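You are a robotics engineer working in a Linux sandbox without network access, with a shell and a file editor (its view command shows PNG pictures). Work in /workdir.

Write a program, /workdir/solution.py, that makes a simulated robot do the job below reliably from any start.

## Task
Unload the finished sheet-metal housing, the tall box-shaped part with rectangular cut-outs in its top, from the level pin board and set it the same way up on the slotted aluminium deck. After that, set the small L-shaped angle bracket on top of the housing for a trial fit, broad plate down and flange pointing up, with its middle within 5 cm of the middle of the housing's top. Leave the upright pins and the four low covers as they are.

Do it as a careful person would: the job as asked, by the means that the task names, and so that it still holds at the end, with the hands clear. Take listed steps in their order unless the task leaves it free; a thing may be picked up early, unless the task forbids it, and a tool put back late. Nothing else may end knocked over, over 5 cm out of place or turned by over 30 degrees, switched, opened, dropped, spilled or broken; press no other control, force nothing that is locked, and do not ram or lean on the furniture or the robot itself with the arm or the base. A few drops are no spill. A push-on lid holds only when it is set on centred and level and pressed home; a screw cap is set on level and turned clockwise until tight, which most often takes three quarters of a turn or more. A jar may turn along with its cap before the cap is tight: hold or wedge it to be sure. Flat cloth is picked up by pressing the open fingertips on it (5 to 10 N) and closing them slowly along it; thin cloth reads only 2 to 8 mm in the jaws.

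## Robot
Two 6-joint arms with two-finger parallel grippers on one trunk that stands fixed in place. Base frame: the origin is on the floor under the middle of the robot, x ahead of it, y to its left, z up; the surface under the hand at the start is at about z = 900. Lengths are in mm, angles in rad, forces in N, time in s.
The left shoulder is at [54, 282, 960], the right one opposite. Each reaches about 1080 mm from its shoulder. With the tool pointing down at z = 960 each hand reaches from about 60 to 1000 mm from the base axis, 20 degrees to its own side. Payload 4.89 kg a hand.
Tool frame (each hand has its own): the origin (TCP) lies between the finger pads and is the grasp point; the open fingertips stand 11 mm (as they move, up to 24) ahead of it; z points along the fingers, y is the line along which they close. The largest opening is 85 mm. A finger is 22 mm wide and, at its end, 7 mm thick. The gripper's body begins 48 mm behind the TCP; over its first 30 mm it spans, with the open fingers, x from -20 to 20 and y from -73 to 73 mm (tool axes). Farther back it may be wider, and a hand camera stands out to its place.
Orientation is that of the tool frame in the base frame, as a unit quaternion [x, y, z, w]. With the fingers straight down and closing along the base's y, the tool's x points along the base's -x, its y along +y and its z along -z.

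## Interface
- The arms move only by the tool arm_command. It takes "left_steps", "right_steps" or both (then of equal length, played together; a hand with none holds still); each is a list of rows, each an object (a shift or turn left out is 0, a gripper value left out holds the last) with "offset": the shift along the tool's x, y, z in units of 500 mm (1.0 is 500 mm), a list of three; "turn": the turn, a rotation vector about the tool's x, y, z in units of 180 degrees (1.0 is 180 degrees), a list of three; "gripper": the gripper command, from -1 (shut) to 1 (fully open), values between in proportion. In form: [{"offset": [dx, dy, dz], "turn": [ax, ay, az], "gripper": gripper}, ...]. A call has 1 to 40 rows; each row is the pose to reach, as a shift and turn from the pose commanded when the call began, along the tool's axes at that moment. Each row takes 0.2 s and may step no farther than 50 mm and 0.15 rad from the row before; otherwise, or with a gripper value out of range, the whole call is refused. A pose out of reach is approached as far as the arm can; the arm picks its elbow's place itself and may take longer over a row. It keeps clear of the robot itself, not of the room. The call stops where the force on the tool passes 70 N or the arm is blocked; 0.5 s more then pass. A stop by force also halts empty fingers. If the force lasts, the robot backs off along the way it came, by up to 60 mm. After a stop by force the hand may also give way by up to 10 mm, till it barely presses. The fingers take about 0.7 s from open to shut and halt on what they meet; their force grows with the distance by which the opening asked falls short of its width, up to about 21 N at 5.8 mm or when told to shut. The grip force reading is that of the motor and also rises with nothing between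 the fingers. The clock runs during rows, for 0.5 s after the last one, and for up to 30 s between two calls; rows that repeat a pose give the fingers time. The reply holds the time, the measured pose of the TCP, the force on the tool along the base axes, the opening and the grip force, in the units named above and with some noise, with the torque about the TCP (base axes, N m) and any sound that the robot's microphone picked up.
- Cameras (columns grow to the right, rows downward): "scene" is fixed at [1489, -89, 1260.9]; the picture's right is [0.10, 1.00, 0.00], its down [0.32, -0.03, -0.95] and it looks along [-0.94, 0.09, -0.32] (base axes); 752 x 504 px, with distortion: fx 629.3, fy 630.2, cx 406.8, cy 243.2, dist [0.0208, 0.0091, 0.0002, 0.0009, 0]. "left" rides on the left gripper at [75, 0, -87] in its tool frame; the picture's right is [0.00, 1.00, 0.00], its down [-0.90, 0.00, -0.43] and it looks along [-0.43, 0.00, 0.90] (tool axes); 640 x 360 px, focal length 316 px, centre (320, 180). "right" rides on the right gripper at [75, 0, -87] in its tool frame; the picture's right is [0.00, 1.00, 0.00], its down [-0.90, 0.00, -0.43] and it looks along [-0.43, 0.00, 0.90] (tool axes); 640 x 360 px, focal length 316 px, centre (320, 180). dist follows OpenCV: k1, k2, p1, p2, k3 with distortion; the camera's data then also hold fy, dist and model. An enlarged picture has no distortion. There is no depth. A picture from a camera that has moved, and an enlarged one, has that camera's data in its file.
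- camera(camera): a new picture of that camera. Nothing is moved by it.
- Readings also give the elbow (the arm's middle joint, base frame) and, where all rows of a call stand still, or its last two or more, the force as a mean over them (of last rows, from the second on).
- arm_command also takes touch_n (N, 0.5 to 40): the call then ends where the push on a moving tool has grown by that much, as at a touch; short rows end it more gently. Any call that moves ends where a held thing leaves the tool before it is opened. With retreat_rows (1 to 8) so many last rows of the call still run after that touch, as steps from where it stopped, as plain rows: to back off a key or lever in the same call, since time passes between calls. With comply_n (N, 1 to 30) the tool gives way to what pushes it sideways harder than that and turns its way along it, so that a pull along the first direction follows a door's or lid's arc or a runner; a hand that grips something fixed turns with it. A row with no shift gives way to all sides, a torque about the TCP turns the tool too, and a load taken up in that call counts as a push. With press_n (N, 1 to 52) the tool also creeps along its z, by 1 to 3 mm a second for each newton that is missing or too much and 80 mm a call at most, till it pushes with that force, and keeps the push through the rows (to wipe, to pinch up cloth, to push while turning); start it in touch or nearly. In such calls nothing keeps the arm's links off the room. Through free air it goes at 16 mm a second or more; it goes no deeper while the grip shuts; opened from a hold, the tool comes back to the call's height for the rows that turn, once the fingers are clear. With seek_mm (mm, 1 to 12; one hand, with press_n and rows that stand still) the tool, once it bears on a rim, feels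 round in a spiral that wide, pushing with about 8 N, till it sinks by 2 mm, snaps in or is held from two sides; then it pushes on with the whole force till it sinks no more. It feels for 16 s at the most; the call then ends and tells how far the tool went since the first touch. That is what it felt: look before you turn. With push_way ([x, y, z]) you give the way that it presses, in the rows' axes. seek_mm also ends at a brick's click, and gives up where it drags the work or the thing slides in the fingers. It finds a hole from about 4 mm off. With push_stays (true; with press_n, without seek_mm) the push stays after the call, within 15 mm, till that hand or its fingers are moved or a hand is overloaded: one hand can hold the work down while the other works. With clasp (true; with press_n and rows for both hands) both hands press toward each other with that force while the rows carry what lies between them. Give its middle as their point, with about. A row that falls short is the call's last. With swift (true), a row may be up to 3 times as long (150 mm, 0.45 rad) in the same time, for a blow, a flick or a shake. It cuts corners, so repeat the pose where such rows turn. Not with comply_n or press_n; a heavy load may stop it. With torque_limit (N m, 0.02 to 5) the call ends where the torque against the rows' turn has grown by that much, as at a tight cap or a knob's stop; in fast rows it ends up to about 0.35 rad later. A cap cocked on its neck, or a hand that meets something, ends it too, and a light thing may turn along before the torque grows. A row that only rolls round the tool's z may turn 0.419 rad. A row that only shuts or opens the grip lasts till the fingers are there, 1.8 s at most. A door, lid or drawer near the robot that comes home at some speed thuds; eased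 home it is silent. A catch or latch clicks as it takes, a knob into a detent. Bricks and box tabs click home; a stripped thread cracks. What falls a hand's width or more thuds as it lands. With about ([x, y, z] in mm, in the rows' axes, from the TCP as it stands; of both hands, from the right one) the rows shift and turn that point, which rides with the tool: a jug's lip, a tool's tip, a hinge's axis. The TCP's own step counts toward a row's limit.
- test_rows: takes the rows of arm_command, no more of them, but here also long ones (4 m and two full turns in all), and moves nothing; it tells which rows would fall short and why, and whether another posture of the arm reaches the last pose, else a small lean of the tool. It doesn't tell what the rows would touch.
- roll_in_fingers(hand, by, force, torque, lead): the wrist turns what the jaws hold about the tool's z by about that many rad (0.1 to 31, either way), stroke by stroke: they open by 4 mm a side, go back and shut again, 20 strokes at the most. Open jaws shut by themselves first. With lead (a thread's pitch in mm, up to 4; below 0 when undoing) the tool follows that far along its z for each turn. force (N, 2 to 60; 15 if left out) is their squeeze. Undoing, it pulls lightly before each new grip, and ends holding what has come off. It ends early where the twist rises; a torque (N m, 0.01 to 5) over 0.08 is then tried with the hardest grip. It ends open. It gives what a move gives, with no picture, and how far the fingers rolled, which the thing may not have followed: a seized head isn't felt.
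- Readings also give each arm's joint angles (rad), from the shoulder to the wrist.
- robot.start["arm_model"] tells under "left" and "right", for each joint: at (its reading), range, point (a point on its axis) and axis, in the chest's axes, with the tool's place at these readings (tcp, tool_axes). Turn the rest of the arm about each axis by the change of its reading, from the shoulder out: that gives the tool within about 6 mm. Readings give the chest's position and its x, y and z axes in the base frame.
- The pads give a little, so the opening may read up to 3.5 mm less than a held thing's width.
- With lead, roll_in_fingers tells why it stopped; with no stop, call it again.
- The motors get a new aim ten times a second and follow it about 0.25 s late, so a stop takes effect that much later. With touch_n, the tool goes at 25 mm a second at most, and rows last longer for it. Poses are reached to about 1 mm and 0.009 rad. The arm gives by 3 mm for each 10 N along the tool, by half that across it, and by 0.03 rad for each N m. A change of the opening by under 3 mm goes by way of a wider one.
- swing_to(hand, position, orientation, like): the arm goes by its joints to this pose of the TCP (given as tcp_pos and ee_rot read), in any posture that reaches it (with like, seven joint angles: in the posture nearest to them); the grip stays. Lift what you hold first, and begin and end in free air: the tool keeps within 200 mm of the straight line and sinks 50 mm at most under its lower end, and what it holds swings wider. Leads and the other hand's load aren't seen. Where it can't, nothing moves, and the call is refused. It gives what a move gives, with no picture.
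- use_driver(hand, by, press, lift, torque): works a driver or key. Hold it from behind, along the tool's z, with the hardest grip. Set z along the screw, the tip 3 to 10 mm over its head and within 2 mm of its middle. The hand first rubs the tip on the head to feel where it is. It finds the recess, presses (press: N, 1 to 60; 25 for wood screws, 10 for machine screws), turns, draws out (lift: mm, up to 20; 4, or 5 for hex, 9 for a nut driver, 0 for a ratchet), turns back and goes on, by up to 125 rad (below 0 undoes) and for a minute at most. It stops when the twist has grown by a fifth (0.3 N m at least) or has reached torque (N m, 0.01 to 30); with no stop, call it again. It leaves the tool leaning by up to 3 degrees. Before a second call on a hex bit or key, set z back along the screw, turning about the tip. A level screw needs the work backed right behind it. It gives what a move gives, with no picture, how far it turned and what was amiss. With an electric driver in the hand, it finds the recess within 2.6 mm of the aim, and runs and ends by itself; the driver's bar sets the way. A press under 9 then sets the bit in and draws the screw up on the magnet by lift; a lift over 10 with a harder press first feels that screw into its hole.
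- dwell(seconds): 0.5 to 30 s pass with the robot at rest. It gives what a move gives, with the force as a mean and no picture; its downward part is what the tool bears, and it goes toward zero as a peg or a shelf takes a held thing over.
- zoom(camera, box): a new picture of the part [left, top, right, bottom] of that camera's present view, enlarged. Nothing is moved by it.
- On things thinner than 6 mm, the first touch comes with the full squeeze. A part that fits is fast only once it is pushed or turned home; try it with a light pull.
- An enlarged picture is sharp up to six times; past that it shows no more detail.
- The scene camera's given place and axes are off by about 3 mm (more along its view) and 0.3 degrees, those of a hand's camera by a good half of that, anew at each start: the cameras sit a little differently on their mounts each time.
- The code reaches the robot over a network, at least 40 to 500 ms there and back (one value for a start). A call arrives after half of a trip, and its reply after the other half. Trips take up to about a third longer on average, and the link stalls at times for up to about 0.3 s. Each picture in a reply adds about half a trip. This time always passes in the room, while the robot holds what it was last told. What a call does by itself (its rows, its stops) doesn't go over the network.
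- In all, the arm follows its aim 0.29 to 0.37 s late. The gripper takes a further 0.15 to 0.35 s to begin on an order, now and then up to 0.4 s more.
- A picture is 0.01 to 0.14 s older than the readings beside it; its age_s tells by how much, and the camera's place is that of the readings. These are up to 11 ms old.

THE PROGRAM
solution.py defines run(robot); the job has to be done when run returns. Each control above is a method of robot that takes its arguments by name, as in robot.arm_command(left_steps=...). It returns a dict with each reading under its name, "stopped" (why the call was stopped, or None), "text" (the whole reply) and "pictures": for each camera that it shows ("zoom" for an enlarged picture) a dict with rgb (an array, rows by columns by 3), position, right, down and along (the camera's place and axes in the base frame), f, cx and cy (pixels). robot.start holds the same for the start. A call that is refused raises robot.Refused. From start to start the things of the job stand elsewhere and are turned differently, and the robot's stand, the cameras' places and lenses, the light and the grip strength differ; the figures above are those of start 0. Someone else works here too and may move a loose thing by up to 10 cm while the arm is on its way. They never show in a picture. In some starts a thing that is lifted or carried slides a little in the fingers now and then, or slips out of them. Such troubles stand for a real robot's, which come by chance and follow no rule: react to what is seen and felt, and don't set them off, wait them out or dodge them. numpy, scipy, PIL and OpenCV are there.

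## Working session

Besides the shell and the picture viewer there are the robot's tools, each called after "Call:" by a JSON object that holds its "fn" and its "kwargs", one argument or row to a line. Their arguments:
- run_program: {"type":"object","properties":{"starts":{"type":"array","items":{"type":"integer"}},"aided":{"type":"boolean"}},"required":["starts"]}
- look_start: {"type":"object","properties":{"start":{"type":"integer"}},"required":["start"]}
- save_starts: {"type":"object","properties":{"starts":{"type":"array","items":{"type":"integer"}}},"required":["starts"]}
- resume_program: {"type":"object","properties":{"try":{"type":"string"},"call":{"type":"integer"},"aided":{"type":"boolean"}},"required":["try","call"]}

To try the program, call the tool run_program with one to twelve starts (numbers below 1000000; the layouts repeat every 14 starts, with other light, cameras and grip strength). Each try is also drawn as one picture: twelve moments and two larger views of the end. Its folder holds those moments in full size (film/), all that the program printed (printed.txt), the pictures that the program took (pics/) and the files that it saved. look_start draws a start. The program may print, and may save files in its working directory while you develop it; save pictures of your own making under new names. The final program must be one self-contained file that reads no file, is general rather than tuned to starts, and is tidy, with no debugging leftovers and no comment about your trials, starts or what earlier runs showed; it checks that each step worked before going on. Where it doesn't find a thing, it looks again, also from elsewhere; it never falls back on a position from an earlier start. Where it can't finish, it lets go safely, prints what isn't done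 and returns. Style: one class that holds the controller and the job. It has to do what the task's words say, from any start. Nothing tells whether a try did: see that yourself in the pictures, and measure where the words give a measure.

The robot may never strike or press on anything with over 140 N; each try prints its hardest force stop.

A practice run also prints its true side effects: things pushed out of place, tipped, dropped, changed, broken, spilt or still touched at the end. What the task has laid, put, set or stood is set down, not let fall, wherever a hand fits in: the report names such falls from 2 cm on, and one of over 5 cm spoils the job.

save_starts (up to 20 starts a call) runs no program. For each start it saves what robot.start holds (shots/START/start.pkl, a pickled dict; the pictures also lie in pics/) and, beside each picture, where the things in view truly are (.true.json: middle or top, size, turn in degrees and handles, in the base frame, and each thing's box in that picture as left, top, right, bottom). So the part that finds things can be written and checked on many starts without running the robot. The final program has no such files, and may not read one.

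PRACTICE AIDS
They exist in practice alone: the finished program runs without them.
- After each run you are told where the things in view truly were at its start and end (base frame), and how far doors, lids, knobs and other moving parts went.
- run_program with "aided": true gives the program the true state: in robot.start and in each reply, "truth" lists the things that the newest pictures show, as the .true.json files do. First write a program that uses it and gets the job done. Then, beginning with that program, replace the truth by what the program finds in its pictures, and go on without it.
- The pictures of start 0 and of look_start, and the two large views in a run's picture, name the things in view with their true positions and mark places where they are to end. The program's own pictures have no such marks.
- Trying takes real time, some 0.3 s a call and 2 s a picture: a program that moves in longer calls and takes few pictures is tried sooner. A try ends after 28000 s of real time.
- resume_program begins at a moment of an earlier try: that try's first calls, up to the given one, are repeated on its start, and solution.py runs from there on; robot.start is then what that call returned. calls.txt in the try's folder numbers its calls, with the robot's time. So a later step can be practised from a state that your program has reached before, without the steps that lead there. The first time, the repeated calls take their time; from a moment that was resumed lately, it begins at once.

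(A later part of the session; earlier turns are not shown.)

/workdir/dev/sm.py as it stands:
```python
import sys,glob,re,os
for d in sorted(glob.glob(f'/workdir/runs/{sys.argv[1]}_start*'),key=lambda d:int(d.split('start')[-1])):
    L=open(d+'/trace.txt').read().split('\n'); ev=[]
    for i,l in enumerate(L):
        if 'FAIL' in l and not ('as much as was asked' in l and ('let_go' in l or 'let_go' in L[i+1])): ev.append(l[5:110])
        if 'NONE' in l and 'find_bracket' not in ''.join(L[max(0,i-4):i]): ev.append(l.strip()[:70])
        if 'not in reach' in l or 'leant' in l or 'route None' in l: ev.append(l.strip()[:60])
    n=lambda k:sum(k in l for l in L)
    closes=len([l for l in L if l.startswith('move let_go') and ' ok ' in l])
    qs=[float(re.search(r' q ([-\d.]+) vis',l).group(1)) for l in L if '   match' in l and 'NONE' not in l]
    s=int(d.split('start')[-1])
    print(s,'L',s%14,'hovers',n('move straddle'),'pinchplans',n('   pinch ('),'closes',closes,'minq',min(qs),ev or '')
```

Call:
{"fn": "run_program", "kwargs": {
  "starts": [4012,4013,4014,4015,4016,4017,4018,4019,4020,4021,4022,4023]
}}

```text
start 4012: the program ran to its end; ended at 144 s after 68 calls; force stops 0; side effects: none; picture: runs/019_start4012/film.png
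truly, at the start (base frame, mm): bent metal housing middle [889.0, 63.0, 867.0], turned 90.0 degrees; slotted aluminium deck top [460.0, 180.0, 900.0], turned 90.0 degrees; bent angle bracket middle [408.0, -102.0, 930.0], turned -68.0 degrees
truly, at the end (base frame, mm): bent metal housing middle [542.0, 145.0, 942.0], turned 89.0 degrees; bent angle bracket middle [542.0, 147.0, 1015.0], turned -68.0 degrees
truly, parts that move: clipped blank flange turns from -100 (shut) to 100 (open) degrees: -0 at the start, -0 to -0 on the way, -0 at the end
Done: the housing stands on the deck, with the bracket 3 mm from the middle of its top.

start 4013: the program ran to its end; ended at 121 s after 69 calls; force stops 0; side effects: none; picture: runs/019_start4013/film.png
truly, at the start (base frame, mm): bent metal housing middle [889.0, 63.0, 867.0], turned 90.0 degrees; slotted aluminium deck top [460.0, 180.0, 900.0], turned 90.0 degrees; bent angle bracket middle [407.0, -407.0, 930.0], turned 6.0 degrees
truly, at the end (base frame, mm): bent metal housing middle [512.0, 13.0, 942.0], turned 90.0 degrees; slotted aluminium deck top [460.0, 180.0, 900.0], turned 90.0 degrees; bent angle bracket middle [511.0, 12.0, 1015.0], turned 7.0 degrees
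truly, parts that move: clipped blank flange turns from -100 (shut) to 100 (open) degrees: -0 at the start, -0 to -0 on the way, -0 at the end
Done: the housing stands on the deck, with the bracket 2 mm from the middle of its top.

start 4014: the program ran to its end; ended at 123 s after 69 calls; force stops 0; side effects: none; picture: runs/019_start4014/film.png
truly, at the start (base frame, mm): bent metal housing middle [839.0, 63.0, 867.0], turned 90.0 degrees; slotted aluminium deck top [410.0, 180.0, 900.0], turned 90.0 degrees; bent angle bracket middle [604.0, -389.0, 930.0], turned 69.0 degrees
truly, at the end (base frame, mm): bent metal housing middle [465.0, 12.0, 942.0], turned 91.0 degrees; slotted aluminium deck top [410.0, 180.0, 900.0], turned 90.0 degrees; bent angle bracket middle [463.0, 11.0, 1015.0], turned 69.0 degrees
truly, parts that move: gauge probe slides from 0 (shut) to 28 (open) mm: -0 at the start, -0 to -0 on the way, -0 at the end; clipped blank flange turns from -100 (shut) to 100 (open) degrees: -0 at the start, -0 to -0 on the way, -0 at the end; gauge test button slides from 0 (shut) to 4 (open) mm: -0 at the start, -0 to -0 on the way, -0 at the end; gauge zero button slides from 0 (shut) to 4 (open) mm: -0 at the start, -0 to -0 on the way, -0 at the end
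Done: the housing stands on the deck, with the bracket 2 mm from the middle of its top.

start 4015: the program ran to its end; ended at 109 s after 58 calls; force stops 0; side effects: none; picture: runs/019_start4015/film.png
truly, at the start (base frame, mm): bent metal housing middle [939.0, 113.0, 867.0], turned 90.0 degrees; slotted aluminium deck top [510.0, 230.0, 900.0], turned 90.0 degrees; bent angle bracket middle [660.0, -124.0, 930.0], turned -30.0 degrees
truly, at the end (base frame, mm): bent metal housing middle [561.0, 193.0, 942.0], turned 90.0 degrees; bent angle bracket middle [559.0, 193.0, 1015.0], turned -30.0 degrees
truly, parts that move: clipped blank flange turns from -100 (shut) to 100 (open) degrees: -0 at the start, -0 to -0 on the way, -0 at the end
Done: the housing stands on the deck, with the bracket 2 mm from the middle of its top.

start 4016: the program ran to its end; ended at 129 s after 75 calls; force stops 0; side effects: none; picture: runs/019_start4016/film.png
truly, at the start (base frame, mm): bent metal housing middle [889.0, 63.0, 867.0], turned 90.0 degrees; slotted aluminium deck top [460.0, 180.0, 900.0], turned 90.0 degrees; bent angle bracket middle [291.0, -293.0, 930.0], turned -83.0 degrees
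truly, at the end (base frame, mm): bent metal housing middle [512.0, 62.0, 942.0], turned 90.0 degrees; bent angle bracket middle [511.0, 62.0, 1015.0], turned -76.0 degrees
truly, parts that move: clipped blank flange turns from -100 (shut) to 100 (open) degrees: -0 at the start, -0 to -0 on the way, -0 at the end
Done: the housing stands on the deck, with the bracket 2 mm from the middle of its top.

start 4017: the program ran to its end; ended at 177 s after 96 calls; force stops 0; side effects: none; picture: runs/019_start4017/film.png
truly, at the start (base frame, mm): bent metal housing middle [889.0, 63.0, 867.0], turned 90.0 degrees; slotted aluminium deck top [460.0, 180.0, 900.0], turned 90.0 degrees; bent angle bracket middle [578.0, -275.0, 930.0], turned 8.0 degrees
truly, at the end (base frame, mm): bent metal housing middle [509.0, 73.0, 942.0], turned 90.0 degrees; bent angle bracket middle [509.0, 73.0, 1015.0], turned 11.0 degrees
truly, parts that move: clipped blank flange turns from -100 (shut) to 100 (open) degrees: -0 at the start, -0 to -0 on the way, -0 at the end
Done: the housing stands on the deck, with the bracket 2 mm from the middle of its top.

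start 4018: the program ran to its end; ended at 134 s after 61 calls; force stops 0; side effects: none; picture: runs/019_start4018/film.png
truly, at the start (base frame, mm): bent metal housing middle [889.0, 13.0, 867.0], turned 90.0 degrees; slotted aluminium deck top [460.0, 130.0, 900.0], turned 90.0 degrees; bent angle bracket middle [351.0, -201.0, 930.0], turned -128.0 degrees
truly, at the end (base frame, mm): bent metal housing middle [536.0, 74.0, 942.0], turned 90.0 degrees; bent angle bracket middle [538.0, 72.0, 1015.0], turned -127.0 degrees
truly, parts that move: clipped blank flange turns from -100 (shut) to 100 (open) degrees: -0 at the start, -0 to -0 on the way, -0 at the end
Done: the housing stands on the deck, with the bracket 6 mm from the middle of its top.

start 4019: the program ran to its end; ended at 137 s after 75 calls; force stops 0; side effects: none; picture: runs/019_start4019/film.png
truly, at the start (base frame, mm): bent metal housing middle [889.0, 113.0, 867.0], turned 90.0 degrees; slotted aluminium deck top [460.0, 230.0, 900.0], turned 90.0 degrees; bent angle bracket middle [444.0, -308.0, 930.0], turned -177.0 degrees
truly, at the end (base frame, mm): bent metal housing middle [512.0, 112.0, 942.0], turned 90.0 degrees; bent angle bracket middle [513.0, 111.0, 1015.0], turned -176.0 degrees
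truly, parts that move: gauge probe slides from 0 (shut) to 28 (open) mm: -0 at the start, -0 to -0 on the way, -0 at the end; clipped blank flange turns from -100 (shut) to 100 (open) degrees: -0 at the start, -0 to -0 on the way, -0 at the end
Done: the housing stands on the deck, with the bracket 1 mm from the middle of its top.

start 4020: the program ran to its end; ended at 154 s after 72 calls; force stops 0; side effects: none; picture: runs/019_start4020/film.png
truly, at the start (base frame, mm): bent metal housing middle [839.0, 63.0, 867.0], turned 90.0 degrees; slotted aluminium deck top [410.0, 180.0, 900.0], turned 90.0 degrees; bent angle bracket middle [426.0, -169.0, 930.0], turned -31.0 degrees
truly, at the end (base frame, mm): bent metal housing middle [461.0, 63.0, 942.0], turned 90.0 degrees; bent angle bracket middle [460.0, 65.0, 1015.0], turned -31.0 degrees
truly, parts that move: clipped blank flange turns from -100 (shut) to 100 (open) degrees: -0 at the start, -0 to -0 on the way, -0 at the end
Done: the housing stands on the deck, with the bracket 2 mm from the middle of its top.

start 4021: the program ran to its end; ended at 128 s after 69 calls; force stops 0; side effects: none; picture: runs/019_start4021/film.png
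truly, at the start (base frame, mm): bent metal housing middle [939.0, 13.0, 867.0], turned 90.0 degrees; slotted aluminium deck top [510.0, 130.0, 900.0], turned 90.0 degrees; bent angle bracket middle [537.0, -439.0, 930.0], turned 159.0 degrees
truly, at the end (base frame, mm): bent metal housing middle [557.0, 51.0, 942.0], turned 90.0 degrees; bent angle bracket middle [559.0, 54.0, 1015.0], turned 159.0 degrees
truly, parts that move: clipped blank flange turns from -100 (shut) to 100 (open) degrees: -0 at the start, -0 to -0 on the way, -0 at the end; gauge test button slides from 0 (shut) to 4 (open) mm: -0 at the start, -0 to -0 on the way, -0 at the end; gauge zero button slides from 0 (shut) to 4 (open) mm: -0 at the start, -0 to -0 on the way, -0 at the end
Done: the housing stands on the deck, with the bracket 4 mm from the middle of its top.

start 4022: the program ran to its end; ended at 130 s after 68 calls; force stops 0; side effects: none; picture: runs/019_start4022/film.png
truly, at the start (base frame, mm): bent metal housing middle [839.0, 13.0, 867.0], turned 90.0 degrees; slotted aluminium deck top [410.0, 130.0, 900.0], turned 90.0 degrees; bent angle bracket middle [527.0, -327.0, 930.0], turned 170.0 degrees
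truly, at the end (base frame, mm): bent metal housing middle [459.0, 21.0, 942.0], turned 89.0 degrees; bent angle bracket middle [459.0, 22.0, 1015.0], turned 170.0 degrees
truly, parts that move: gauge probe slides from 0 (shut) to 28 (open) mm: -0 at the start, -0 to -0 on the way, -0 at the end; clipped blank flange turns from -100 (shut) to 100 (open) degrees: -0 at the start, -0 to -0 on the way, -0 at the end
Done: the housing stands on the deck, with the bracket 4 mm from the middle of its top.

start 4023: the program ran to its end; ended at 123 s after 63 calls; force stops 0; side effects: none; picture: runs/019_start4023/film.png
truly, at the start (base frame, mm): bent metal housing middle [939.0, 63.0, 867.0], turned 90.0 degrees; slotted aluminium deck top [510.0, 180.0, 900.0], turned 90.0 degrees; bent angle bracket middle [631.0, -233.0, 930.0], turned 148.0 degrees
truly, at the end (base frame, mm): bent metal housing middle [563.0, 82.0, 942.0], turned 90.0 degrees; bent angle bracket middle [561.0, 79.0, 1015.0], turned 148.0 degrees
truly, parts that move: clipped blank flange turns from -100 (shut) to 100 (open) degrees: -0 at the start, -0 to -0 on the way, -0 at the end
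Done: the housing stands on the deck, with the bracket 2 mm from the middle of its top.
```

```bash
cd /workdir; python3 dev/sm.py 019
```

```text
4012 L 8 hovers 7 pinchplans 1 closes 1 minq 0.26 ["match H 2 ('NONE', [851.0, -9.0, 824.0]) q 0.23 vis 0.50 1.1s pic 7"]
4013 L 9 hovers 7 pinchplans 1 closes 1 minq 0.25 ["match H 2 ('NONE', [848.0, 15.0, 824.0]) q 0.37 vis 0.53 1.0s pic 7"]
4014 L 10 hovers 7 pinchplans 1 closes 1 minq 0.25 ["match H 2 ('NONE', [805.0, 19.0, 824.0]) q 0.25 vis 0.56 1.1s pic 7"]
4015 L 11 hovers 4 pinchplans 1 closes 1 minq 0.26 
4016 L 12 hovers 4 pinchplans 2 closes 1 minq 0.25 ["match B 1 ('NONE', [377.0, -267.0, 900.0]) q 0.36 vis 0.50 0.5s pic 13"]
4017 L 13 hovers 4 pinchplans 4 closes 3 minq 0.27 ['carry_bracket t 112.1 FAIL stopped in row 5 (right hand): the held thing left the tool; the commanded pos']
4018 L 0 hovers 4 pinchplans 1 closes 1 minq 0.24 
4019 L 1 hovers 4 pinchplans 2 closes 2 minq 0.27 
4020 L 2 hovers 4 pinchplans 2 closes 2 minq 0.29 ['route None 0.0s']
4021 L 3 hovers 7 pinchplans 1 closes 1 minq 0.21 ["match H 2 ('NONE', [904.0, 46.0, 828.0]) q 0.40 vis 0.49 1.0s pic 7"]
4022 L 4 hovers 7 pinchplans 1 closes 1 minq 0.22 ["match H 2 ('NONE', [812.0, -71.0, 824.0]) q 0.29 vis 0.43 1.0s pic 7"]
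4023 L 5 hovers 6 pinchplans 1 closes 1 minq 0.24 
```

```bash
cd /workdir; awk '/stand_by/{f=1} f' runs/019_start4017/trace.txt | sed 's/\[(.stopped.*)\] |/|/; s/the force on the tool changed.*the c/touch/; s/; the commanded pose is now the//' | grep "match\| g[0-9]\.[0-9] " | cut -c1-165 | head -34; grep "match H" runs/019_start4023/trace.txt | cut -c1-100 | head -7
```

```text
   match B 1 ([576.0, -275.2, 900.0], [0.0, 0.0, 8.1]) q 0.31 vis 1.00 0.5s pic 10
   match B 1 ([567.0, -226.0, 897.5], [0.0, 0.0, 8.1]) q 0.29 vis 0.73 0.6s pic 11
   match B 1 ([567.0, -226.0, 896.5], [0.0, 0.0, 8.6]) q 0.30 vis 0.77 0.5s pic 12
   match B 1 ([565.3, -224.8, 900.0], [0.0, 0.0, 8.1]) q 0.31 vis 0.99 0.4s pic 13
   match B 1 ([565.8, -224.7, 899.5], [0.0, 0.0, 7.6]) q 0.34 vis 0.89 0.5s pic 14
move pinch_bracket t 105.5 ok   | r [516.6, -231.6, 937.9] F[0.1, 0.3, 0.4] g2.0 N27.5 q0.115
move pinch_bracket t 107.1 ok   | r [517.2, -231.0, 955.4] F[-0.7, 0.1, -0.7] g2.0 N26.6 q0.117
move carry_bracket t 108.6 ok   | r [507.2, -174.6, 955.4] F[0.0, -0.6, -0.5] g2.0 N27.4 q0.236
   match B 1 ([555.4, -168.8, 915.4], [0.2, 0.0, 7.4]) q 0.33 vis 0.68 0.6s pic 15
move carry_bracket t 112.1 FAIL stopped in row 5 (right hand): the held thing left the tool | r [506.8, -173.2, 1046.9] F[-0.3, 0.5, -0.2] g0.1 N26.2 q0.237 goal [50
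   match B 1 ([552.1, -172.2, 900.5], [0.0, 0.0, 10.3]) q 0.32 vis 1.00 0.5s pic 16
   match B 1 ([552.2, -172.7, 900.0], [0.0, 0.0, 10.8]) q 0.32 vis 1.00 0.5s pic 17
   match B 1 ([554.8, -173.2, 897.5], [0.0, 0.0, 10.3]) q 0.34 vis 0.91 0.6s pic 18
move pinch_bracket t 127.4 ok   | r [506.9, -182.4, 934.8] F[0.6, -0.1, 0.3] g2.1 N27.2 q0.22
move pinch_bracket t 129.2 ok   | r [506.6, -181.7, 954.5] F[0.4, 0.1, 0.1] g2.1 N27.1 q0.222
move carry_bracket t 130.4 ok   | r [506.0, -178.6, 954.2] F[-0.4, -0.5, 2.6] g2.1 N27.0 q0.227
   match B 1 ([554.2, -169.7, 897.7], [0.2, 0.0, 10.2]) q 0.33 vis 0.74 0.4s pic 19
move carry_bracket t 132.6 ok   | r [505.8, -178.8, 970.8] F[-0.9, 0.2, -1.2] g2.1 N27.0 q0.227
move let_go t 135.2 FAIL stopped in row 9 (right hand): the force on the tool changed by as much as was asked; the  | r [506.2, -179.5, 954.4] F[-0.9, 0.6, 0.3] g2.1
   match B 1 ([552.3, -168.9, 900.0], [0.0, 0.0, 9.7]) q 0.33 vis 1.00 0.4s pic 20
   match B 1 ([552.4, -169.4, 900.5], [0.0, 0.0, 9.7]) q 0.32 vis 1.00 0.5s pic 21
   match B 1 ([553.4, -169.7, 898.5], [0.0, 0.0, 10.8]) q 0.35 vis 0.91 0.6s pic 22
move pinch_bracket t 152.0 ok   | r [505.4, -178.9, 936.8] F[0.1, 0.3, 0.2] g1.9 N27.1 q0.227
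move pinch_bracket t 153.6 ok   | r [505.9, -179.2, 954.9] F[-0.3, 1.4, 0.0] g1.9 N26.7 q0.225
move carry_bracket t 154.7 ok   | r [505.3, -179.4, 954.5] F[0.4, -0.5, -1.3] g1.9 N27.2 q0.227
   match B 1 ([552.7, -169.8, 914.9], [0.2, 0.2, 10.7]) q 0.33 vis 0.68 0.4s pic 23
move carry_bracket t 157.6 ok   | r [504.6, -177.0, 1045.7] F[-0.7, -0.2, -1.4] g1.9 N27.4 q0.23
   match B 1 ([552.5, -167.3, 1006.1], [0.2, 0.2, 10.7]) q 0.35 vis 0.68 0.5s pic 24
move carry_bracket t 161.9 ok   | r [460.4, 61.5, 1046.6] F[0.1, -0.3, -1.6] g1.9 N27.0 q0.66
   match B 1 ([506.4, 70.8, 1009.5], [0.2, 0.2, 10.7]) q 0.27 vis 0.69 0.4s pic 25
move move t 165.9 FAIL stopped in row 11 (right hand): the force on the tool changed by as much as was asked; the | r [461.3, 62.5, 1021.9] F[-0.8, -0.2, 1.2] g1.9 N
move let_go t 165.9 FAIL stopped in row 11 (right hand): the force on the tool changed by as much as was asked; the | r [461.3, 62.5, 1021.9] F[-0.8, -0.2, 1.2] g1.9
   match B 1 ([507.0, 73.4, 986.6], [0.0, 0.0, 10.8]) q 0.32 vis 1.00 0.6s pic 26
   match H 2 ([509.3, 72.9, 897.6], [0.0, 0.0, 0.2]) q 0.28 vis 0.96 0.7s pic 28
   match H 2 ([937.9, 61.0, 825.0], [0.0, 0.0, -0.2]) q 0.35 vis 1.00 3.2s pic 1
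   match H 2 ([941.9, 62.5, 820.5], [0.0, 0.0, 0.0]) q 0.39 vis 1.00 0.3s pic 1
   match H 2 ([939.4, 62.5, 821.5], [0.0, 0.0, 0.0]) q 0.39 vis 0.93 0.8s pic 5
   match H 2 ([932.4, 33.0, 820.5], [0.0, 0.0, 0.2]) q 0.39 vis 0.70 1.0s pic 7
   match H 2 ([932.4, 33.0, 821.5], [0.0, 0.0, -0.0]) q 0.40 vis 0.93 0.7s pic 9
   match H 2 ([932.4, 33.0, 821.5], [0.0, 0.0, -0.0]) q 0.41 vis 0.72 0.9s pic 11
   match H 2 ([563.0, 81.2, 896.3], [0.0, 0.0, -0.0]) q 0.43 vis 0.90 0.8s pic 13
```

```bash
cd /workdir; cp dev/sol.py solution.py; wc -l solution.py; grep -n "open(\|pickle\|truth\|print(\|^import\|^from" solution.py; grep -n "#" solution.py | cut -c1-135; python3 - <<'E'
import ast,re
s=open('/workdir/solution.py').read(); t=ast.parse(s)
names=[n.name for n in ast.walk(t) if isinstance(n,ast.FunctionDef)]+[x.id for n in t.body if isinstance(n,ast.Assign) for x in n.targets]
print('unused:',[n for n in names if len(re.findall(r'\b'+n+r'\b',s))<2 and n!='__init__'])
E
```

```text
649 solution.py
7:import cv2
8:import numpy as np
9:from scipy.ndimage import grey_closing
10:from scipy.spatial.transform import Rotation
641:            print(f'Done: the housing stands on the deck, with the bracket {offset:.0f} mm from the middle of its top.')
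645:            print(f'Not done: {" and ".join(undone)} ({trouble}).')
74:# The parts. Each has its origin under its middle, on the surface that it stands on.
90:# The furniture. The heights are where the search begins.
95:# The robot. GRIPPER holds corners of the half-open fingers, the body and the camera, in the tool frame.
101:# How far each hand leans toward the housing's wall, and how high it bears on it: as a rule, and in a tight place.
104:# Ways to pinch the flange, the plainest first: the hand flipped, leaning along it and across it, askew, off its middle.
127:    # ---- Moving ----
170:            # Rows count along the commanded axes, from which the measured ones differ a little.
196:    # ---- Seeing ----
272:        # The cameras disagree by a few mm, so each judges the pose near by that suits it best.
348:    # ---- The housing ----
489:    # ---- The bracket ----
629:    # ---- The job ----
unused: []
```

Call:
{"fn": "run_program", "kwargs": {
  "starts": [70000,70001,70002,70003,70004,70005,70006,70007,70008,70009,70010,70011]
}}

```text
start 70000: the program ran to its end; ended at 120 s after 61 calls; force stops 0; side effects: none; picture: runs/020_start70000/film.png
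truly, at the start (base frame, mm): bent metal housing middle [889.0, 13.0, 867.0], turned 90.0 degrees; slotted aluminium deck top [460.0, 130.0, 900.0], turned 90.0 degrees; bent angle bracket middle [351.0, -201.0, 930.0], turned -128.0 degrees
truly, at the end (base frame, mm): bent metal housing middle [543.0, 74.0, 942.0], turned 90.0 degrees; bent angle bracket middle [540.0, 73.0, 1015.0], turned -127.0 degrees
truly, parts that move: clipped blank flange turns from -100 (shut) to 100 (open) degrees: -0 at the start, -0 to -0 on the way, -0 at the end
Done: the housing stands on the deck, with the bracket 4 mm from the middle of its top.

start 70001: the program ran to its end; ended at 107 s after 59 calls; force stops 0; side effects: none; picture: runs/020_start70001/film.png
truly, at the start (base frame, mm): bent metal housing middle [889.0, 113.0, 867.0], turned 90.0 degrees; slotted aluminium deck top [460.0, 230.0, 900.0], turned 90.0 degrees; bent angle bracket middle [444.0, -308.0, 930.0], turned -177.0 degrees
truly, at the end (base frame, mm): bent metal housing middle [512.0, 114.0, 942.0], turned 90.0 degrees; bent angle bracket middle [511.0, 113.0, 1015.0], turned -177.0 degrees
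truly, parts that move: clipped blank flange turns from -100 (shut) to 100 (open) degrees: -0 at the start, -0 to -0 on the way, -0 at the end
Done: the housing stands on the deck, with the bracket 3 mm from the middle of its top.

start 70002: the program ran to its end; ended at 134 s after 63 calls; force stops 0; side effects: none; picture: runs/020_start70002/film.png
truly, at the start (base frame, mm): bent metal housing middle [839.0, 63.0, 867.0], turned 90.0 degrees; slotted aluminium deck top [410.0, 180.0, 900.0], turned 90.0 degrees; bent angle bracket middle [426.0, -169.0, 930.0], turned -31.0 degrees
truly, at the end (base frame, mm): bent metal housing middle [490.0, 87.0, 942.0], turned 90.0 degrees; bent angle bracket middle [491.0, 91.0, 1015.0], turned -31.0 degrees
truly, parts that move: clipped blank flange turns from -100 (shut) to 100 (open) degrees: -0 at the start, -0 to -0 on the way, -0 at the end
Done: the housing stands on the deck, with the bracket 6 mm from the middle of its top.

start 70003: the program ran to its end; ended at 116 s after 67 calls; force stops 0; side effects: none; picture: runs/020_start70003/film.png
truly, at the start (base frame, mm): bent metal housing middle [939.0, 13.0, 867.0], turned 90.0 degrees; slotted aluminium deck top [510.0, 130.0, 900.0], turned 90.0 degrees; bent angle bracket middle [537.0, -439.0, 930.0], turned 159.0 degrees
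truly, at the end (base frame, mm): bent metal housing middle [559.0, -38.0, 942.0], turned 90.0 degrees; slotted aluminium deck top [510.0, 130.0, 900.0], turned 90.0 degrees; bent angle bracket middle [559.0, -38.0, 1015.0], turned 160.0 degrees
truly, parts that move: clipped blank flange turns from -100 (shut) to 100 (open) degrees: -0 at the start, -0 to -0 on the way, -0 at the end
Done: the housing stands on the deck, with the bracket 2 mm from the middle of its top.

start 70004: the program ran to its end; ended at 142 s after 69 calls; force stops 0; side effects: none; picture: runs/020_start70004/film.png
truly, at the start (base frame, mm): bent metal housing middle [839.0, 13.0, 867.0], turned 90.0 degrees; slotted aluminium deck top [410.0, 130.0, 900.0], turned 90.0 degrees; bent angle bracket middle [527.0, -327.0, 930.0], turned 170.0 degrees
truly, at the end (base frame, mm): bent metal housing middle [450.0, 23.0, 942.0], turned 85.0 degrees; bent angle bracket middle [450.0, 20.0, 1015.0], turned 170.0 degrees
truly, parts that move: gauge probe slides from 0 (shut) to 28 (open) mm: -0 at the start, -0 to -0 on the way, -0 at the end; clipped blank flange turns from -100 (shut) to 100 (open) degrees: -0 at the start, -0 to -0 on the way, -0 at the end
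Done: the housing stands on the deck, with the bracket 3 mm from the middle of its top.

start 70005: the program ran to its end; ended at 124 s after 57 calls; force stops 0; side effects: none; picture: runs/020_start70005/film.png
truly, at the start (base frame, mm): bent metal housing middle [939.0, 63.0, 867.0], turned 90.0 degrees; slotted aluminium deck top [510.0, 180.0, 900.0], turned 90.0 degrees; bent angle bracket middle [631.0, -233.0, 930.0], turned 148.0 degrees
truly, at the end (base frame, mm): bent metal housing middle [561.0, 83.0, 942.0], turned 90.0 degrees; bent angle bracket middle [562.0, 86.0, 1015.0], turned 148.0 degrees
truly, parts that move: clipped blank flange turns from -100 (shut) to 100 (open) degrees: -0 at the start, -0 to -0 on the way, -0 at the end
Done: the housing stands on the deck, with the bracket 6 mm from the middle of its top.

start 70006: the program ran to its end; ended at 115 s after 60 calls; force stops 0; side effects: none; picture: runs/020_start70006/film.png
truly, at the start (base frame, mm): bent metal housing middle [839.0, 13.0, 867.0], turned 90.0 degrees; slotted aluminium deck top [410.0, 130.0, 900.0], turned 90.0 degrees; bent angle bracket middle [445.0, -406.0, 930.0], turned -11.0 degrees; bent metal cover middle [810.0, -532.0, 842.0], turned 90.0 degrees; gauge probe middle [585.0, -768.0, 1145.0], slid to -0.0 (shut 0.0, open 28.0)
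truly, at the end (base frame, mm): bent metal housing middle [462.0, 11.0, 942.0], turned 90.0 degrees; slotted aluminium deck top [410.0, 130.0, 900.0], turned 90.0 degrees; bent angle bracket middle [462.0, 10.0, 1015.0], turned -11.0 degrees
truly, parts that move: gauge probe slides from 0 (shut) to 28 (open) mm: -0 at the start, -0 to -0 on the way, -0 at the end; clipped blank flange turns from -100 (shut) to 100 (open) degrees: -0 at the start, -0 to -0 on the way, -0 at the end
Done: the housing stands on the deck, with the bracket 3 mm from the middle of its top.

start 70007: the program ran to its end; ended at 134 s after 77 calls; force stops 0; side effects: none; picture: runs/020_start70007/film.png
truly, at the start (base frame, mm): bent metal housing middle [889.0, 63.0, 867.0], turned 90.0 degrees; slotted aluminium deck top [460.0, 180.0, 900.0], turned 90.0 degrees; bent angle bracket middle [359.0, -185.0, 930.0], turned -97.0 degrees
truly, at the end (base frame, mm): bent metal housing middle [513.0, 140.0, 942.0], turned 90.0 degrees; bent angle bracket middle [514.0, 138.0, 1015.0], turned -97.0 degrees
truly, parts that move: clipped blank flange turns from -100 (shut) to 100 (open) degrees: -0 at the start, -0 to -0 on the way, -0 at the end
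Done: the housing stands on the deck, with the bracket 4 mm from the middle of its top.

start 70008: the program ran to its end; ended at 117 s after 58 calls; force stops 0; side effects: none; picture: runs/020_start70008/film.png
truly, at the start (base frame, mm): bent metal housing middle [889.0, 63.0, 867.0], turned 90.0 degrees; slotted aluminium deck top [460.0, 180.0, 900.0], turned 90.0 degrees; bent angle bracket middle [408.0, -102.0, 930.0], turned -68.0 degrees
truly, at the end (base frame, mm): bent metal housing middle [529.0, 144.0, 942.0], turned 90.0 degrees; bent angle bracket middle [528.0, 143.0, 1015.0], turned -69.0 degrees
truly, parts that move: clipped blank flange turns from -100 (shut) to 100 (open) degrees: -0 at the start, -0 to -0 on the way, -0 at the end
Done: the housing stands on the deck, with the bracket 2 mm from the middle of its top.

start 70009: the program ran to its end; ended at 129 s after 68 calls; force stops 0; side effects: none; picture: runs/020_start70009/film.png
truly, at the start (base frame, mm): bent metal housing middle [889.0, 63.0, 867.0], turned 90.0 degrees; slotted aluminium deck top [460.0, 180.0, 900.0], turned 90.0 degrees; bent angle bracket middle [407.0, -407.0, 930.0], turned 6.0 degrees
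truly, at the end (base frame, mm): bent metal housing middle [511.0, -7.0, 942.0], turned 89.0 degrees; slotted aluminium deck top [460.0, 180.0, 900.0], turned 90.0 degrees; bent angle bracket middle [511.0, -7.0, 1015.0], turned 7.0 degrees
truly, parts that move: clipped blank flange turns from -100 (shut) to 100 (open) degrees: -0 at the start, -0 to -0 on the way, -0 at the end
Done: the housing stands on the deck, with the bracket 1 mm from the middle of its top.

start 70010: the program ran to its end; ended at 106 s after 58 calls; force stops 0; side effects: none; picture: runs/020_start70010/film.png
truly, at the start (base frame, mm): bent metal housing middle [839.0, 63.0, 867.0], turned 90.0 degrees; slotted aluminium deck top [410.0, 180.0, 900.0], turned 90.0 degrees; bent angle bracket middle [604.0, -389.0, 930.0], turned 69.0 degrees; gauge probe middle [585.0, -718.0, 1145.0], slid to -0.0 (shut 0.0, open 28.0); bent metal cover middle [810.0, -482.0, 842.0], turned 90.0 degrees; gauge test button middle [585.0, -785.0, 1199.0], slid to -0.0 (shut 0.0, open 4.0)
truly, at the end (base frame, mm): bent metal housing middle [459.0, 64.0, 942.0], turned 90.0 degrees; bent angle bracket middle [460.0, 64.0, 1015.0], turned 68.0 degrees
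truly, parts that move: gauge probe slides from 0 (shut) to 28 (open) mm: -0 at the start, -0 to -0 on the way, -0 at the end; gauge test button slides from 0 (shut) to 4 (open) mm: -0 at the start, -0 to -0 on the way, -0 at the end; clipped blank flange turns from -100 (shut) to 100 (open) degrees: -0 at the start, -0 to -0 on the way, -0 at the end; gauge zero button slides from 0 (shut) to 4 (open) mm: -0 at the start, -0 to -0 on the way, -0 at the end
Done: the housing stands on the deck, with the bracket 1 mm from the middle of its top.

start 70011: the program ran to its end; ended at 118 s after 66 calls; force stops 0; side effects: none; picture: runs/020_start70011/film.png
truly, at the start (base frame, mm): bent metal housing middle [939.0, 113.0, 867.0], turned 90.0 degrees; slotted aluminium deck top [510.0, 230.0, 900.0], turned 90.0 degrees; bent angle bracket middle [660.0, -124.0, 930.0], turned -30.0 degrees
truly, at the end (base frame, mm): bent metal housing middle [562.0, 192.0, 942.0], turned 90.0 degrees; bent angle bracket middle [561.0, 194.0, 1015.0], turned -24.0 degrees
truly, parts that move: clipped blank flange turns from -100 (shut) to 100 (open) degrees: -0 at the start, -0 to -0 on the way, -0 at the end
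Done: the housing stands on the deck, with the bracket 3 mm from the middle of its top.
```

```bash
cd /workdir && cmp solution.py dev/sol_v3.py && echo same && wc -l solution.py && ls -d runs/020_* && for d in runs/020_*; do echo "== $d"; wc -l < $d/calls.txt; cat $d/printed.txt; done; ls runs/020_start70007
```

```text
same
649 solution.py
runs/020_start70000
runs/020_start70001
runs/020_start70002
runs/020_start70003
runs/020_start70004
runs/020_start70005
runs/020_start70006
runs/020_start70007
runs/020_start70008
runs/020_start70009
runs/020_start70010
runs/020_start70011
== runs/020_start70000
61
Done: the housing stands on the deck, with the bracket 4 mm from the middle of its top.
== runs/020_start70001
59
Done: the housing stands on the deck, with the bracket 3 mm from the middle of its top.
== runs/020_start70002
63
Done: the housing stands on the deck, with the bracket 6 mm from the middle of its top.
== runs/020_start70003
67
Done: the housing stands on the deck, with the bracket 2 mm from the middle of its top.
== runs/020_start70004
69
Done: the housing stands on the deck, with the bracket 3 mm from the middle of its top.
== runs/020_start70005
57
Done: the housing stands on the deck, with the bracket 6 mm from the middle of its top.
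== runs/020_start70006
60
Done: the housing stands on the deck, with the bracket 3 mm from the middle of its top.
== runs/020_start70007
77
Done: the housing stands on the deck, with the bracket 4 mm from the middle of its top.
== runs/020_start70008
58
Done: the housing stands on the deck, with the bracket 2 mm from the middle of its top.
== runs/020_start70009
68
Done: the housing stands on the deck, with the bracket 1 mm from the middle of its top.
== runs/020_start70010
58
Done: the housing stands on the deck, with the bracket 1 mm from the middle of its top.
== runs/020_start70011
66
Done: the housing stands on the deck, with the bracket 3 mm from the middle of its top.
calls.txt
film
film.png
pics
printed.txt
solution.py
```

```bash
cd /workdir && cut -c1-200 runs/020_start70007/calls.txt
```

```text
1 1.5 s arm_command
2 1.6 s camera
3 1.7 s camera
4 6.2 s arm_command
5 6.3 s camera
6 7.5 s camera
7 10.8 s arm_command
8 10.9 s camera
9 13.6 s arm_command
10 13.7 s camera
11 18.9 s arm_command
12 22.1 s arm_command
13 22.1 s camera
14 22.3 s camera
15 24.6 s arm_command
16 24.7 s camera
17 24.8 s camera
18 30.0 s arm_command
19 31.6 s arm_command
20 33.9 s arm_command
21 35.8 s arm_command
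22 39.9 s arm_command
23 44.0 s arm_command
24 50.6 s arm_command
25 57.7 s arm_command
26 59.4 s arm_command
27 61.1 s arm_command
28 62.9 s arm_command
29 64.6 s arm_command
30 66.3 s arm_command
31 68.0 s arm_command
32 69.7 s arm_command
33 71.4 s arm_command
34 73.2 s arm_command
35 74.7 s arm_command
36 77.7 s arm_command
37 77.8 s camera
38 77.9 s camera
39 82.1 s arm_command
40 82.2 s test_rows
41 84.7 s arm_command
42 84.8 s camera
43 86.6 s arm_command
44 86.7 s camera
45 90.3 s arm_command
46 92.2 s arm_command
47 93.5 s arm_command
48 95.1 s arm_command
49 95.1 s camera
50 97.0 s arm_command
51 99.6 s arm_command
52 101.5 s arm_command
53 102.8 s arm_command
54 104.1 s arm_command
55 104.2 s camera
56 104.8 s test_rows
57 105.8 s arm_command
58 105.8 s camera
59 107.8 s arm_command
60 107.9 s camera
61 111.5 s arm_command
62 113.5 s arm_command
63 115.2 s arm_command
64 116.1 s arm_command
65 116.2 s camera
66 118.5 s arm_command
67 118.6 s camera
68 122.7 s arm_command
69 122.8 s camera
70 125.8 s arm_command
71 127.7 s arm_command
72 129.0 s arm_command
73 130.5 s arm_command
74 130.6 s camera
75 133.6 s arm_command
76 133.7 s camera
77 133.9 s camera
```

View /workdir/runs/020_start70007/film.png

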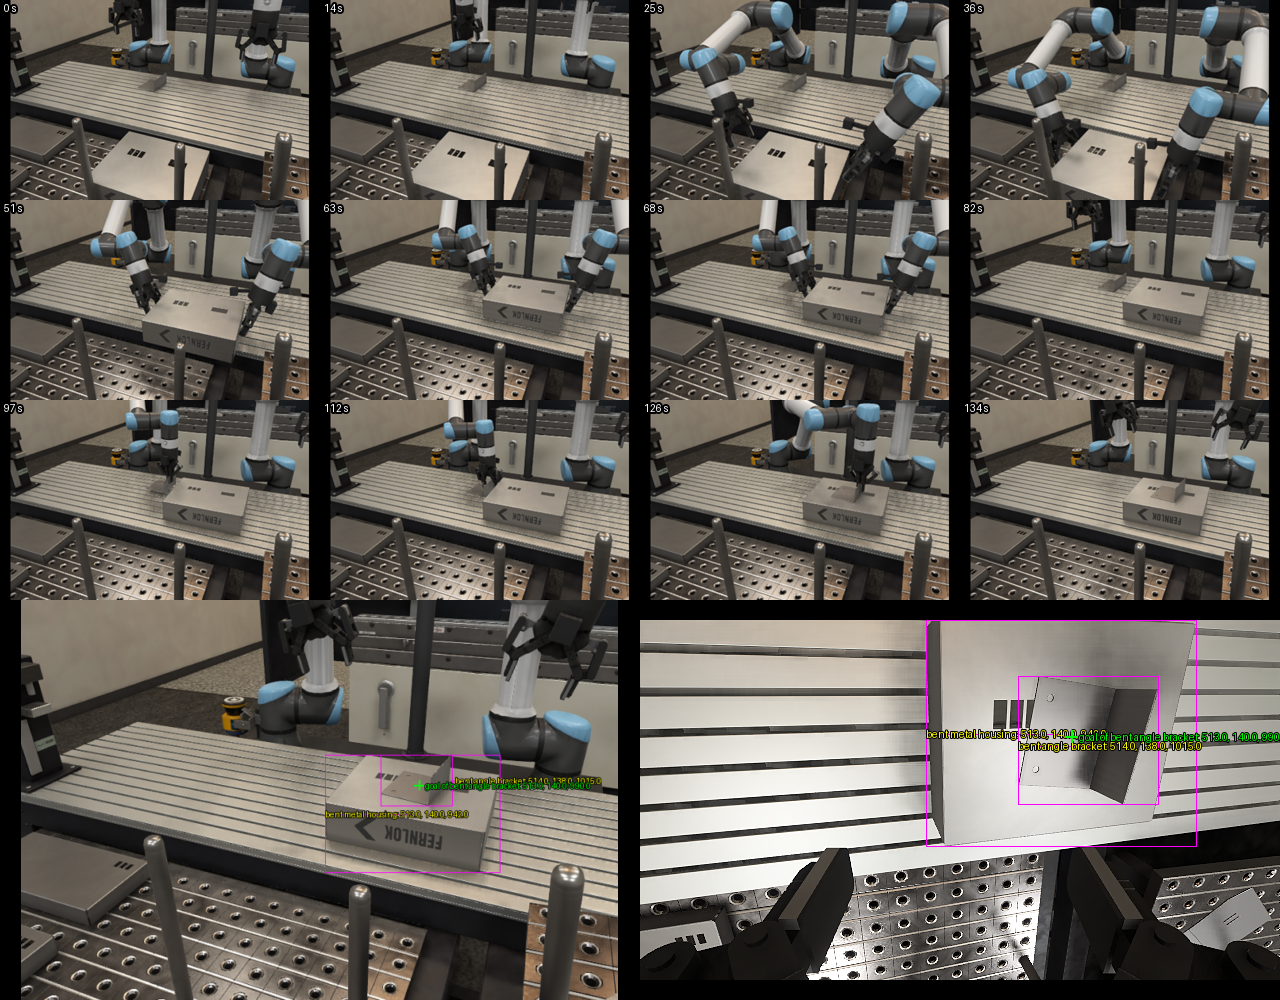

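```bash
cd /workdir && ls runs/020_start70007/pics | head -80; for s in 70000 70001 70002 70003 70004 70005 70006 70007 70008 70009 70010 70011; do echo "== $s: $(awk '{c=$4; if(c=="arm_command")printf "a"; else if(c=="camera")printf "C"; else if (c=="test_rows") printf "T"; else printf "[%s]",c}' runs/020_start$s/calls.txt)"; done; sed -n 440,649p solution.py
```

```text
000_left.json
000_left.png
000_right.json
000_right.png
000_scene.json
000_scene.png
002_left.json
002_left.png
003_right.json
003_right.png
006_right.json
006_right.png
007_left.json
007_left.png
009_right.json
009_right.png
012_right.json
012_right.png
016_left.json
016_left.png
017_right.json
017_right.png
020_left.json
020_left.png
021_right.json
021_right.png
049_left.json
049_left.png
050_right.json
050_right.png
055_right.json
055_right.png
057_right.json
057_right.png
063_right.json
063_right.png
071_right.json
071_right.png
074_right.json
074_right.png
076_right.json
076_right.png
082_right.json
082_right.png
085_right.json
085_right.png
087_right.json
087_right.png
093_right.json
093_right.png
096_left.json
096_left.png
097_right.json
097_right.png
== 70000: aCCaCCaCaCaaCCaCCaaaaaaaaaaaaaaaaaaaCCaTaCaCaaaaCaCaCaaaaCaCC
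== 70001: aCCaCaCaaCCaCCaaaaaaaaaaaaaaaaaaaaCCaTaCaCaaaaCaCaCaaaaCaCC
== 70002: aCCaCaCaaCCaCCaaaaaaaaaaaaaaaaaaaCCaTaCaCTaCaCaaaaCaCaCaaaaCaCC
== 70003: aCCaCaCaaCCaCCaaCCaCCaCCaaaaaaaaaaaaaaaaaaCCaTaCaCaaaaCaCaCaaaaCaCC
== 70004: aCCaCaCaaCCaCCaaCCaCCaCCaaaaaaaaaaaaaaaaaaaaCCaTaCaCaaaaCaCaCaaaaCaCC
== 70005: aCCaCaCaaCCaCCaaaaaaaaaaaaaaaaaaCCaTaCaCaaaaCaCaCaaaaCaCC
== 70006: aCCaCaCaaCCaCCaaaaaaaaaaaaaaaaaaaaaCCaTaCaCaaaaCaCaCaaaaCaCC
== 70007: aCCaCCaCaCaaCCaCCaaaaaaaaaaaaaaaaaaaCCaTaCaCaaaaCaaaaaCTaCaCaaaaCaCaCaaaaCaCC
== 70008: aCCaCaCaaCCaCCaaaaaaaaaaaaaaaaaaaCCaTaCaCaaaaCaCaCaaaaCaCC
== 70009: aCCaCaCaaCCaCCaaCCaCCaCCaaaaaaaaaaaaaaaaaaaCCaTaCaCaaaaCaCaCaaaaCaCC
== 70010: aCCaCaCaaCCaCCaaaaaaaaaaaaaaaaaaaCCaTaCaCaaaaCaCaCaaaaCaCC
== 70011: aCCaCaCaaCCaCCaaaaaaaaaaaaaaaaaaaCCaTaCaCaaCTaCaCaaaaCaCaCaaaaCaCC
        try:
            if abs(span - self.squared()[1][1] - 14) > 7:
                return
            for done, shift in enumerate(route):
                if not self.carry(start + shift - self.middle()) or abs(self.load() / HOUSING_WEIGHT - 1) > 0.5:
                    for shift in reversed(route[:done]):
                        if self.load() > HOUSING_WEIGHT / 2:
                            self.carry(start + shift - self.middle())
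                    break
        finally:
            self.put_housing_down()
            self.housing = at(*self.middle() - start) @ self.housing

    def put_housing_down(self):
        """Lower until the hands bear no weight, then part them."""
        for _ in range(45):
            if self.load() < HOUSING_WEIGHT / 4:
                break
            self.carry([0, 0, -2.5], step=1.5)
        body, half = self.squared()
        reach = half[1] + 27 - np.linalg.norm(self.aim['left'][:3, 3] - self.middle())
        apart = {hand: at(*body[:3, 1] * side * reach) @ self.aim[hand] for hand, side in HANDS.items()}
        for _ in range(4):
            if self.move(apart, step=3) and all(alike(self.aim[hand], apart[hand], 3, 0.1) for hand in HANDS):
                break

    def unload_housing(self):
        for _ in range(8):
            if self.plan_route() is None:
                self.make_room()
                continue
            if not self.straddle_housing():
                continue
            route = self.plan_route()
            if route is not None:
                self.shift_housing(route)
            self.rise(self.housing[2, 3] + 205 - self.deck_top)
            self.housing = self.follow(HOUSING, [self.look(hand) for hand in HANDS], self.housing)
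            if self.housing is None:
                self.find_housing()
            if self.unloaded():
                return
        raise RuntimeError('the housing could not be carried over')

    def make_room(self):
        """Move the bracket along the deck, out of the housing's way."""
        side = np.sign(self.bracket[1, 3] - self.lane)
        self.move_bracket([self.deck_edge - 140, side * 320, self.deck_top])

    # ---- The bracket ----

    def on_housing(self, pose):
        return clearance(self.housing, HOUSING_HALF, pose[:3, 3]) == 0

    def room_by_housing(self, points):
        """How far the points that are not above the housing keep from its walls."""
        return clearance(self.housing, HOUSING_HALF, points[points[:, 2] < self.housing[2, 3] + HOUSING_HEIGHT + 8])

    def bracket_stops(self, goal, grip):
        """The bracket's poses on its way to the goal: it keeps low, and climbs only beside the housing."""
        way = np.subtract(goal, self.bracket[:3, 3])
        low = at(z=CARRY_HEIGHT) @ self.bracket
        if way[2] < HOUSING_HEIGHT / 2:
            return [at(*way) @ low]
        carried = np.vstack([BRACKET[0], placed(grip, GRIPPER)])
        foot = low
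        for share in np.linspace(0, 1, 80):
            pose = at(*way[:2] * share) @ low
            if self.room_by_housing(placed(pose, carried)) < 25:
                break
            foot = pose
        return [foot, at(z=way[2] + 7) @ foot, at(*way) @ at(z=7) @ low]

    def plan_pinch(self, hand, goal):
        """The tool's pose for pinching the flange, and its pose on the bracket once that hangs in the fingers.

        The hand leans, or takes the flange askew or off its middle, only where it has to. As the fingers close,
        a lean across the flange tips the bracket and a skew turns it.
        """
        facings = sorted((np.pi / 2, -np.pi / 2), key=lambda facing: abs(yaw(self.bracket @ turn(z=facing))))
        for flip, along, across, skew, aside in PINCHES:
            root = at(FLANGE_X, aside, 38 + 30 * abs(across))
            stance = turn(x=along) @ turn(z=facings[int(flip)]) @ DOWN
            grip, pinch = root @ stance, self.bracket @ root @ turn(z=skew) @ turn(y=across) @ stance
            swept = [placed(pinch @ at(z=-back), GRIPPER) for back in range(0, 120, 15)]
            swept.append(placed(pinch @ np.linalg.inv(grip), BRACKET[0]))
            clear = self.on_housing(self.bracket) or self.room_by_housing(np.vstack(swept)) > 6
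            poses = [pinch @ at(z=-125), pinch]
            if clear and all(self.shoulder_free(hand, pose, 8) for pose in poses):
                stops = [stop @ grip for stop in self.bracket_stops(goal, grip)]
                if all(self.shoulder_free(hand, pose, 8) for pose in stops) and self.in_reach(hand, poses + stops):
                    return pinch, grip, abs(across)
        raise RuntimeError('the bracket cannot be reached')

    def pinch_bracket(self, hand, goal):
        """Come down on the flange, looking on the way, and lift it. Gives the grip, or None if that failed."""
        pinch, grip, tipped = self.plan_pinch(hand, goal)
        for back in (125, 56):
            self.travel({hand: pinch @ at(z=-back)}, step=30, gap=PINCH_GAP)
            last, self.bracket = self.bracket, self.follow(BRACKET, [self.look(hand)], self.bracket)
            if self.bracket is None or not alike(last, self.bracket, 11, 0.06):
                return None
            pinch = self.bracket @ np.linalg.inv(last) @ pinch
        if not self.move({hand: pinch}, step=10, touch_n=6):
            return None
        self.pinching = hand
        self.move({hand: pinch}, gap=0, hold=2)
        if self.move({hand: at(z=CARRY_HEIGHT + 100 * tipped) @ pinch}, step=6) and self.holds(hand):
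            return grip
        self.bracket = None
        return None

    def holds(self, hand, widest=4.0):
        return 0.9 < self.reading[hand + '_finger_gap'] < widest

    def grip_seen(self, hand, grip):
        """The grip as the hand's camera shows it; the flange can slide and swivel between the pads."""
        tool = self.tool(hand)
        pose = self.match(BRACKET, [self.look(hand)], tool @ np.linalg.inv(grip), [4, 33, 41, 0.6, 0, 0], in_sight=0.4)
        return grip if pose is None else np.linalg.inv(pose) @ tool

    def carry_bracket(self, hand, grip, goal):
        """Take the bracket over the goal, or only as far as it sits well in the fingers."""
        for stop in self.bracket_stops(goal, grip):
            if not self.move({hand: stop @ grip}, step=22) or not self.holds(hand):
                break
            seen = self.grip_seen(hand, grip)
            if not alike(seen, grip, 11, 0.08):
                grip = seen
                self.move({hand: stop @ grip}, step=10)
                break
        self.bracket = at(*(self.aim[hand] @ np.linalg.inv(grip))[:3, 3]) @ turn(z=yaw(self.bracket))
        self.bracket[2, 3] = self.housing[2, 3] + HOUSING_HEIGHT if self.on_housing(self.bracket) else self.deck_top

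    def let_go(self):
        """Set a pinched bracket down by touch, and open the fingers."""
        hand, self.pinching = self.pinching, None
        if hand is None:
            return
        if self.holds(hand, PINCH_GAP):
            drop = self.aim[hand][2, 3] - self.deck_top - 22
            self.move({hand: at(z=-drop) @ self.aim[hand]}, step=3, touch_n=6)
        self.move({hand: self.aim[hand]}, gap=PINCH_GAP, hold=2)

    def move_bracket(self, goal):
        """Stand the bracket with its middle at the goal; pick it up anew where it has moved or slipped."""
        hand = None
        for _ in range(20):
            if np.linalg.norm(self.bracket[:3, 3] - goal) < 22:
                return
            if hand is None:
                hand = 'left' if self.bracket[1, 3] + goal[1] > 250 else 'right'
                self.stand_by(hand)
            grip = self.pinch_bracket(hand, goal)
            if grip is not None:
                self.carry_bracket(hand, grip, goal)
            self.let_go()
            self.move({hand: self.aim[hand] @ at(z=-40)}, step=15)
            self.rise(170 if self.bracket is None else self.bracket[2, 3] + 170 - self.deck_top)
            if self.bracket is not None:
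                self.bracket = self.follow(BRACKET, [self.look(hand)], self.bracket)
            if self.bracket is None:
                hand = None
                self.find_bracket()
        raise RuntimeError('the bracket could not be moved')

    def fit_bracket(self):
        """Stand the bracket on the middle of the housing, and measure the two in the same pictures."""
        for _ in range(3):
            top = self.housing @ at(z=HOUSING_HEIGHT)
            self.move_bracket(top[:3, 3])
            self.rise(250)
            self.move({hand: self.first_free(hand, [at(*top[:3, 3] + [10, side * y, 240]) @ turn(x=-side * 0.25)
                                                    @ turn(y=0.1) @ DOWN for y in (190, 140)])
                       for hand, side in HANDS.items()}, gap=85)
            views = [self.look(hand) for hand in HANDS]
            self.housing = self.follow(HOUSING, views, self.housing)
            self.bracket = self.follow(BRACKET, views, self.bracket)
            if self.housing is None:
                self.find_housing()
            if self.bracket is None:
                self.find_bracket()
            if not self.unloaded():
                raise RuntimeError('the housing no longer stands on the deck')
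            offset = np.linalg.norm(motion(self.housing, self.bracket)[0] - [0, 0, HOUSING_HEIGHT])
            if offset < 35:
                return offset
        raise RuntimeError('the bracket does not stay on the middle of the housing')

    # ---- The job ----

    def run(self):
        undone = ['the housing is not on the deck', 'the bracket is not on the housing']
        try:
            self.find_housing()
            self.lane = self.housing[1, 3]
            self.find_bracket()
            self.deck_top = self.bracket[2, 3]
            self.unload_housing()
            undone.pop(0)
            offset = self.fit_bracket()
            print(f'Done: the housing stands on the deck, with the bracket {offset:.0f} mm from the middle of its top.')
        except (RuntimeError, self.robot.Refused) as trouble:
            self.let_go()
            self.rise(200)
            print(f'Not done: {" and ".join(undone)} ({trouble}).')


def run(robot):
    Job(robot).run()
```

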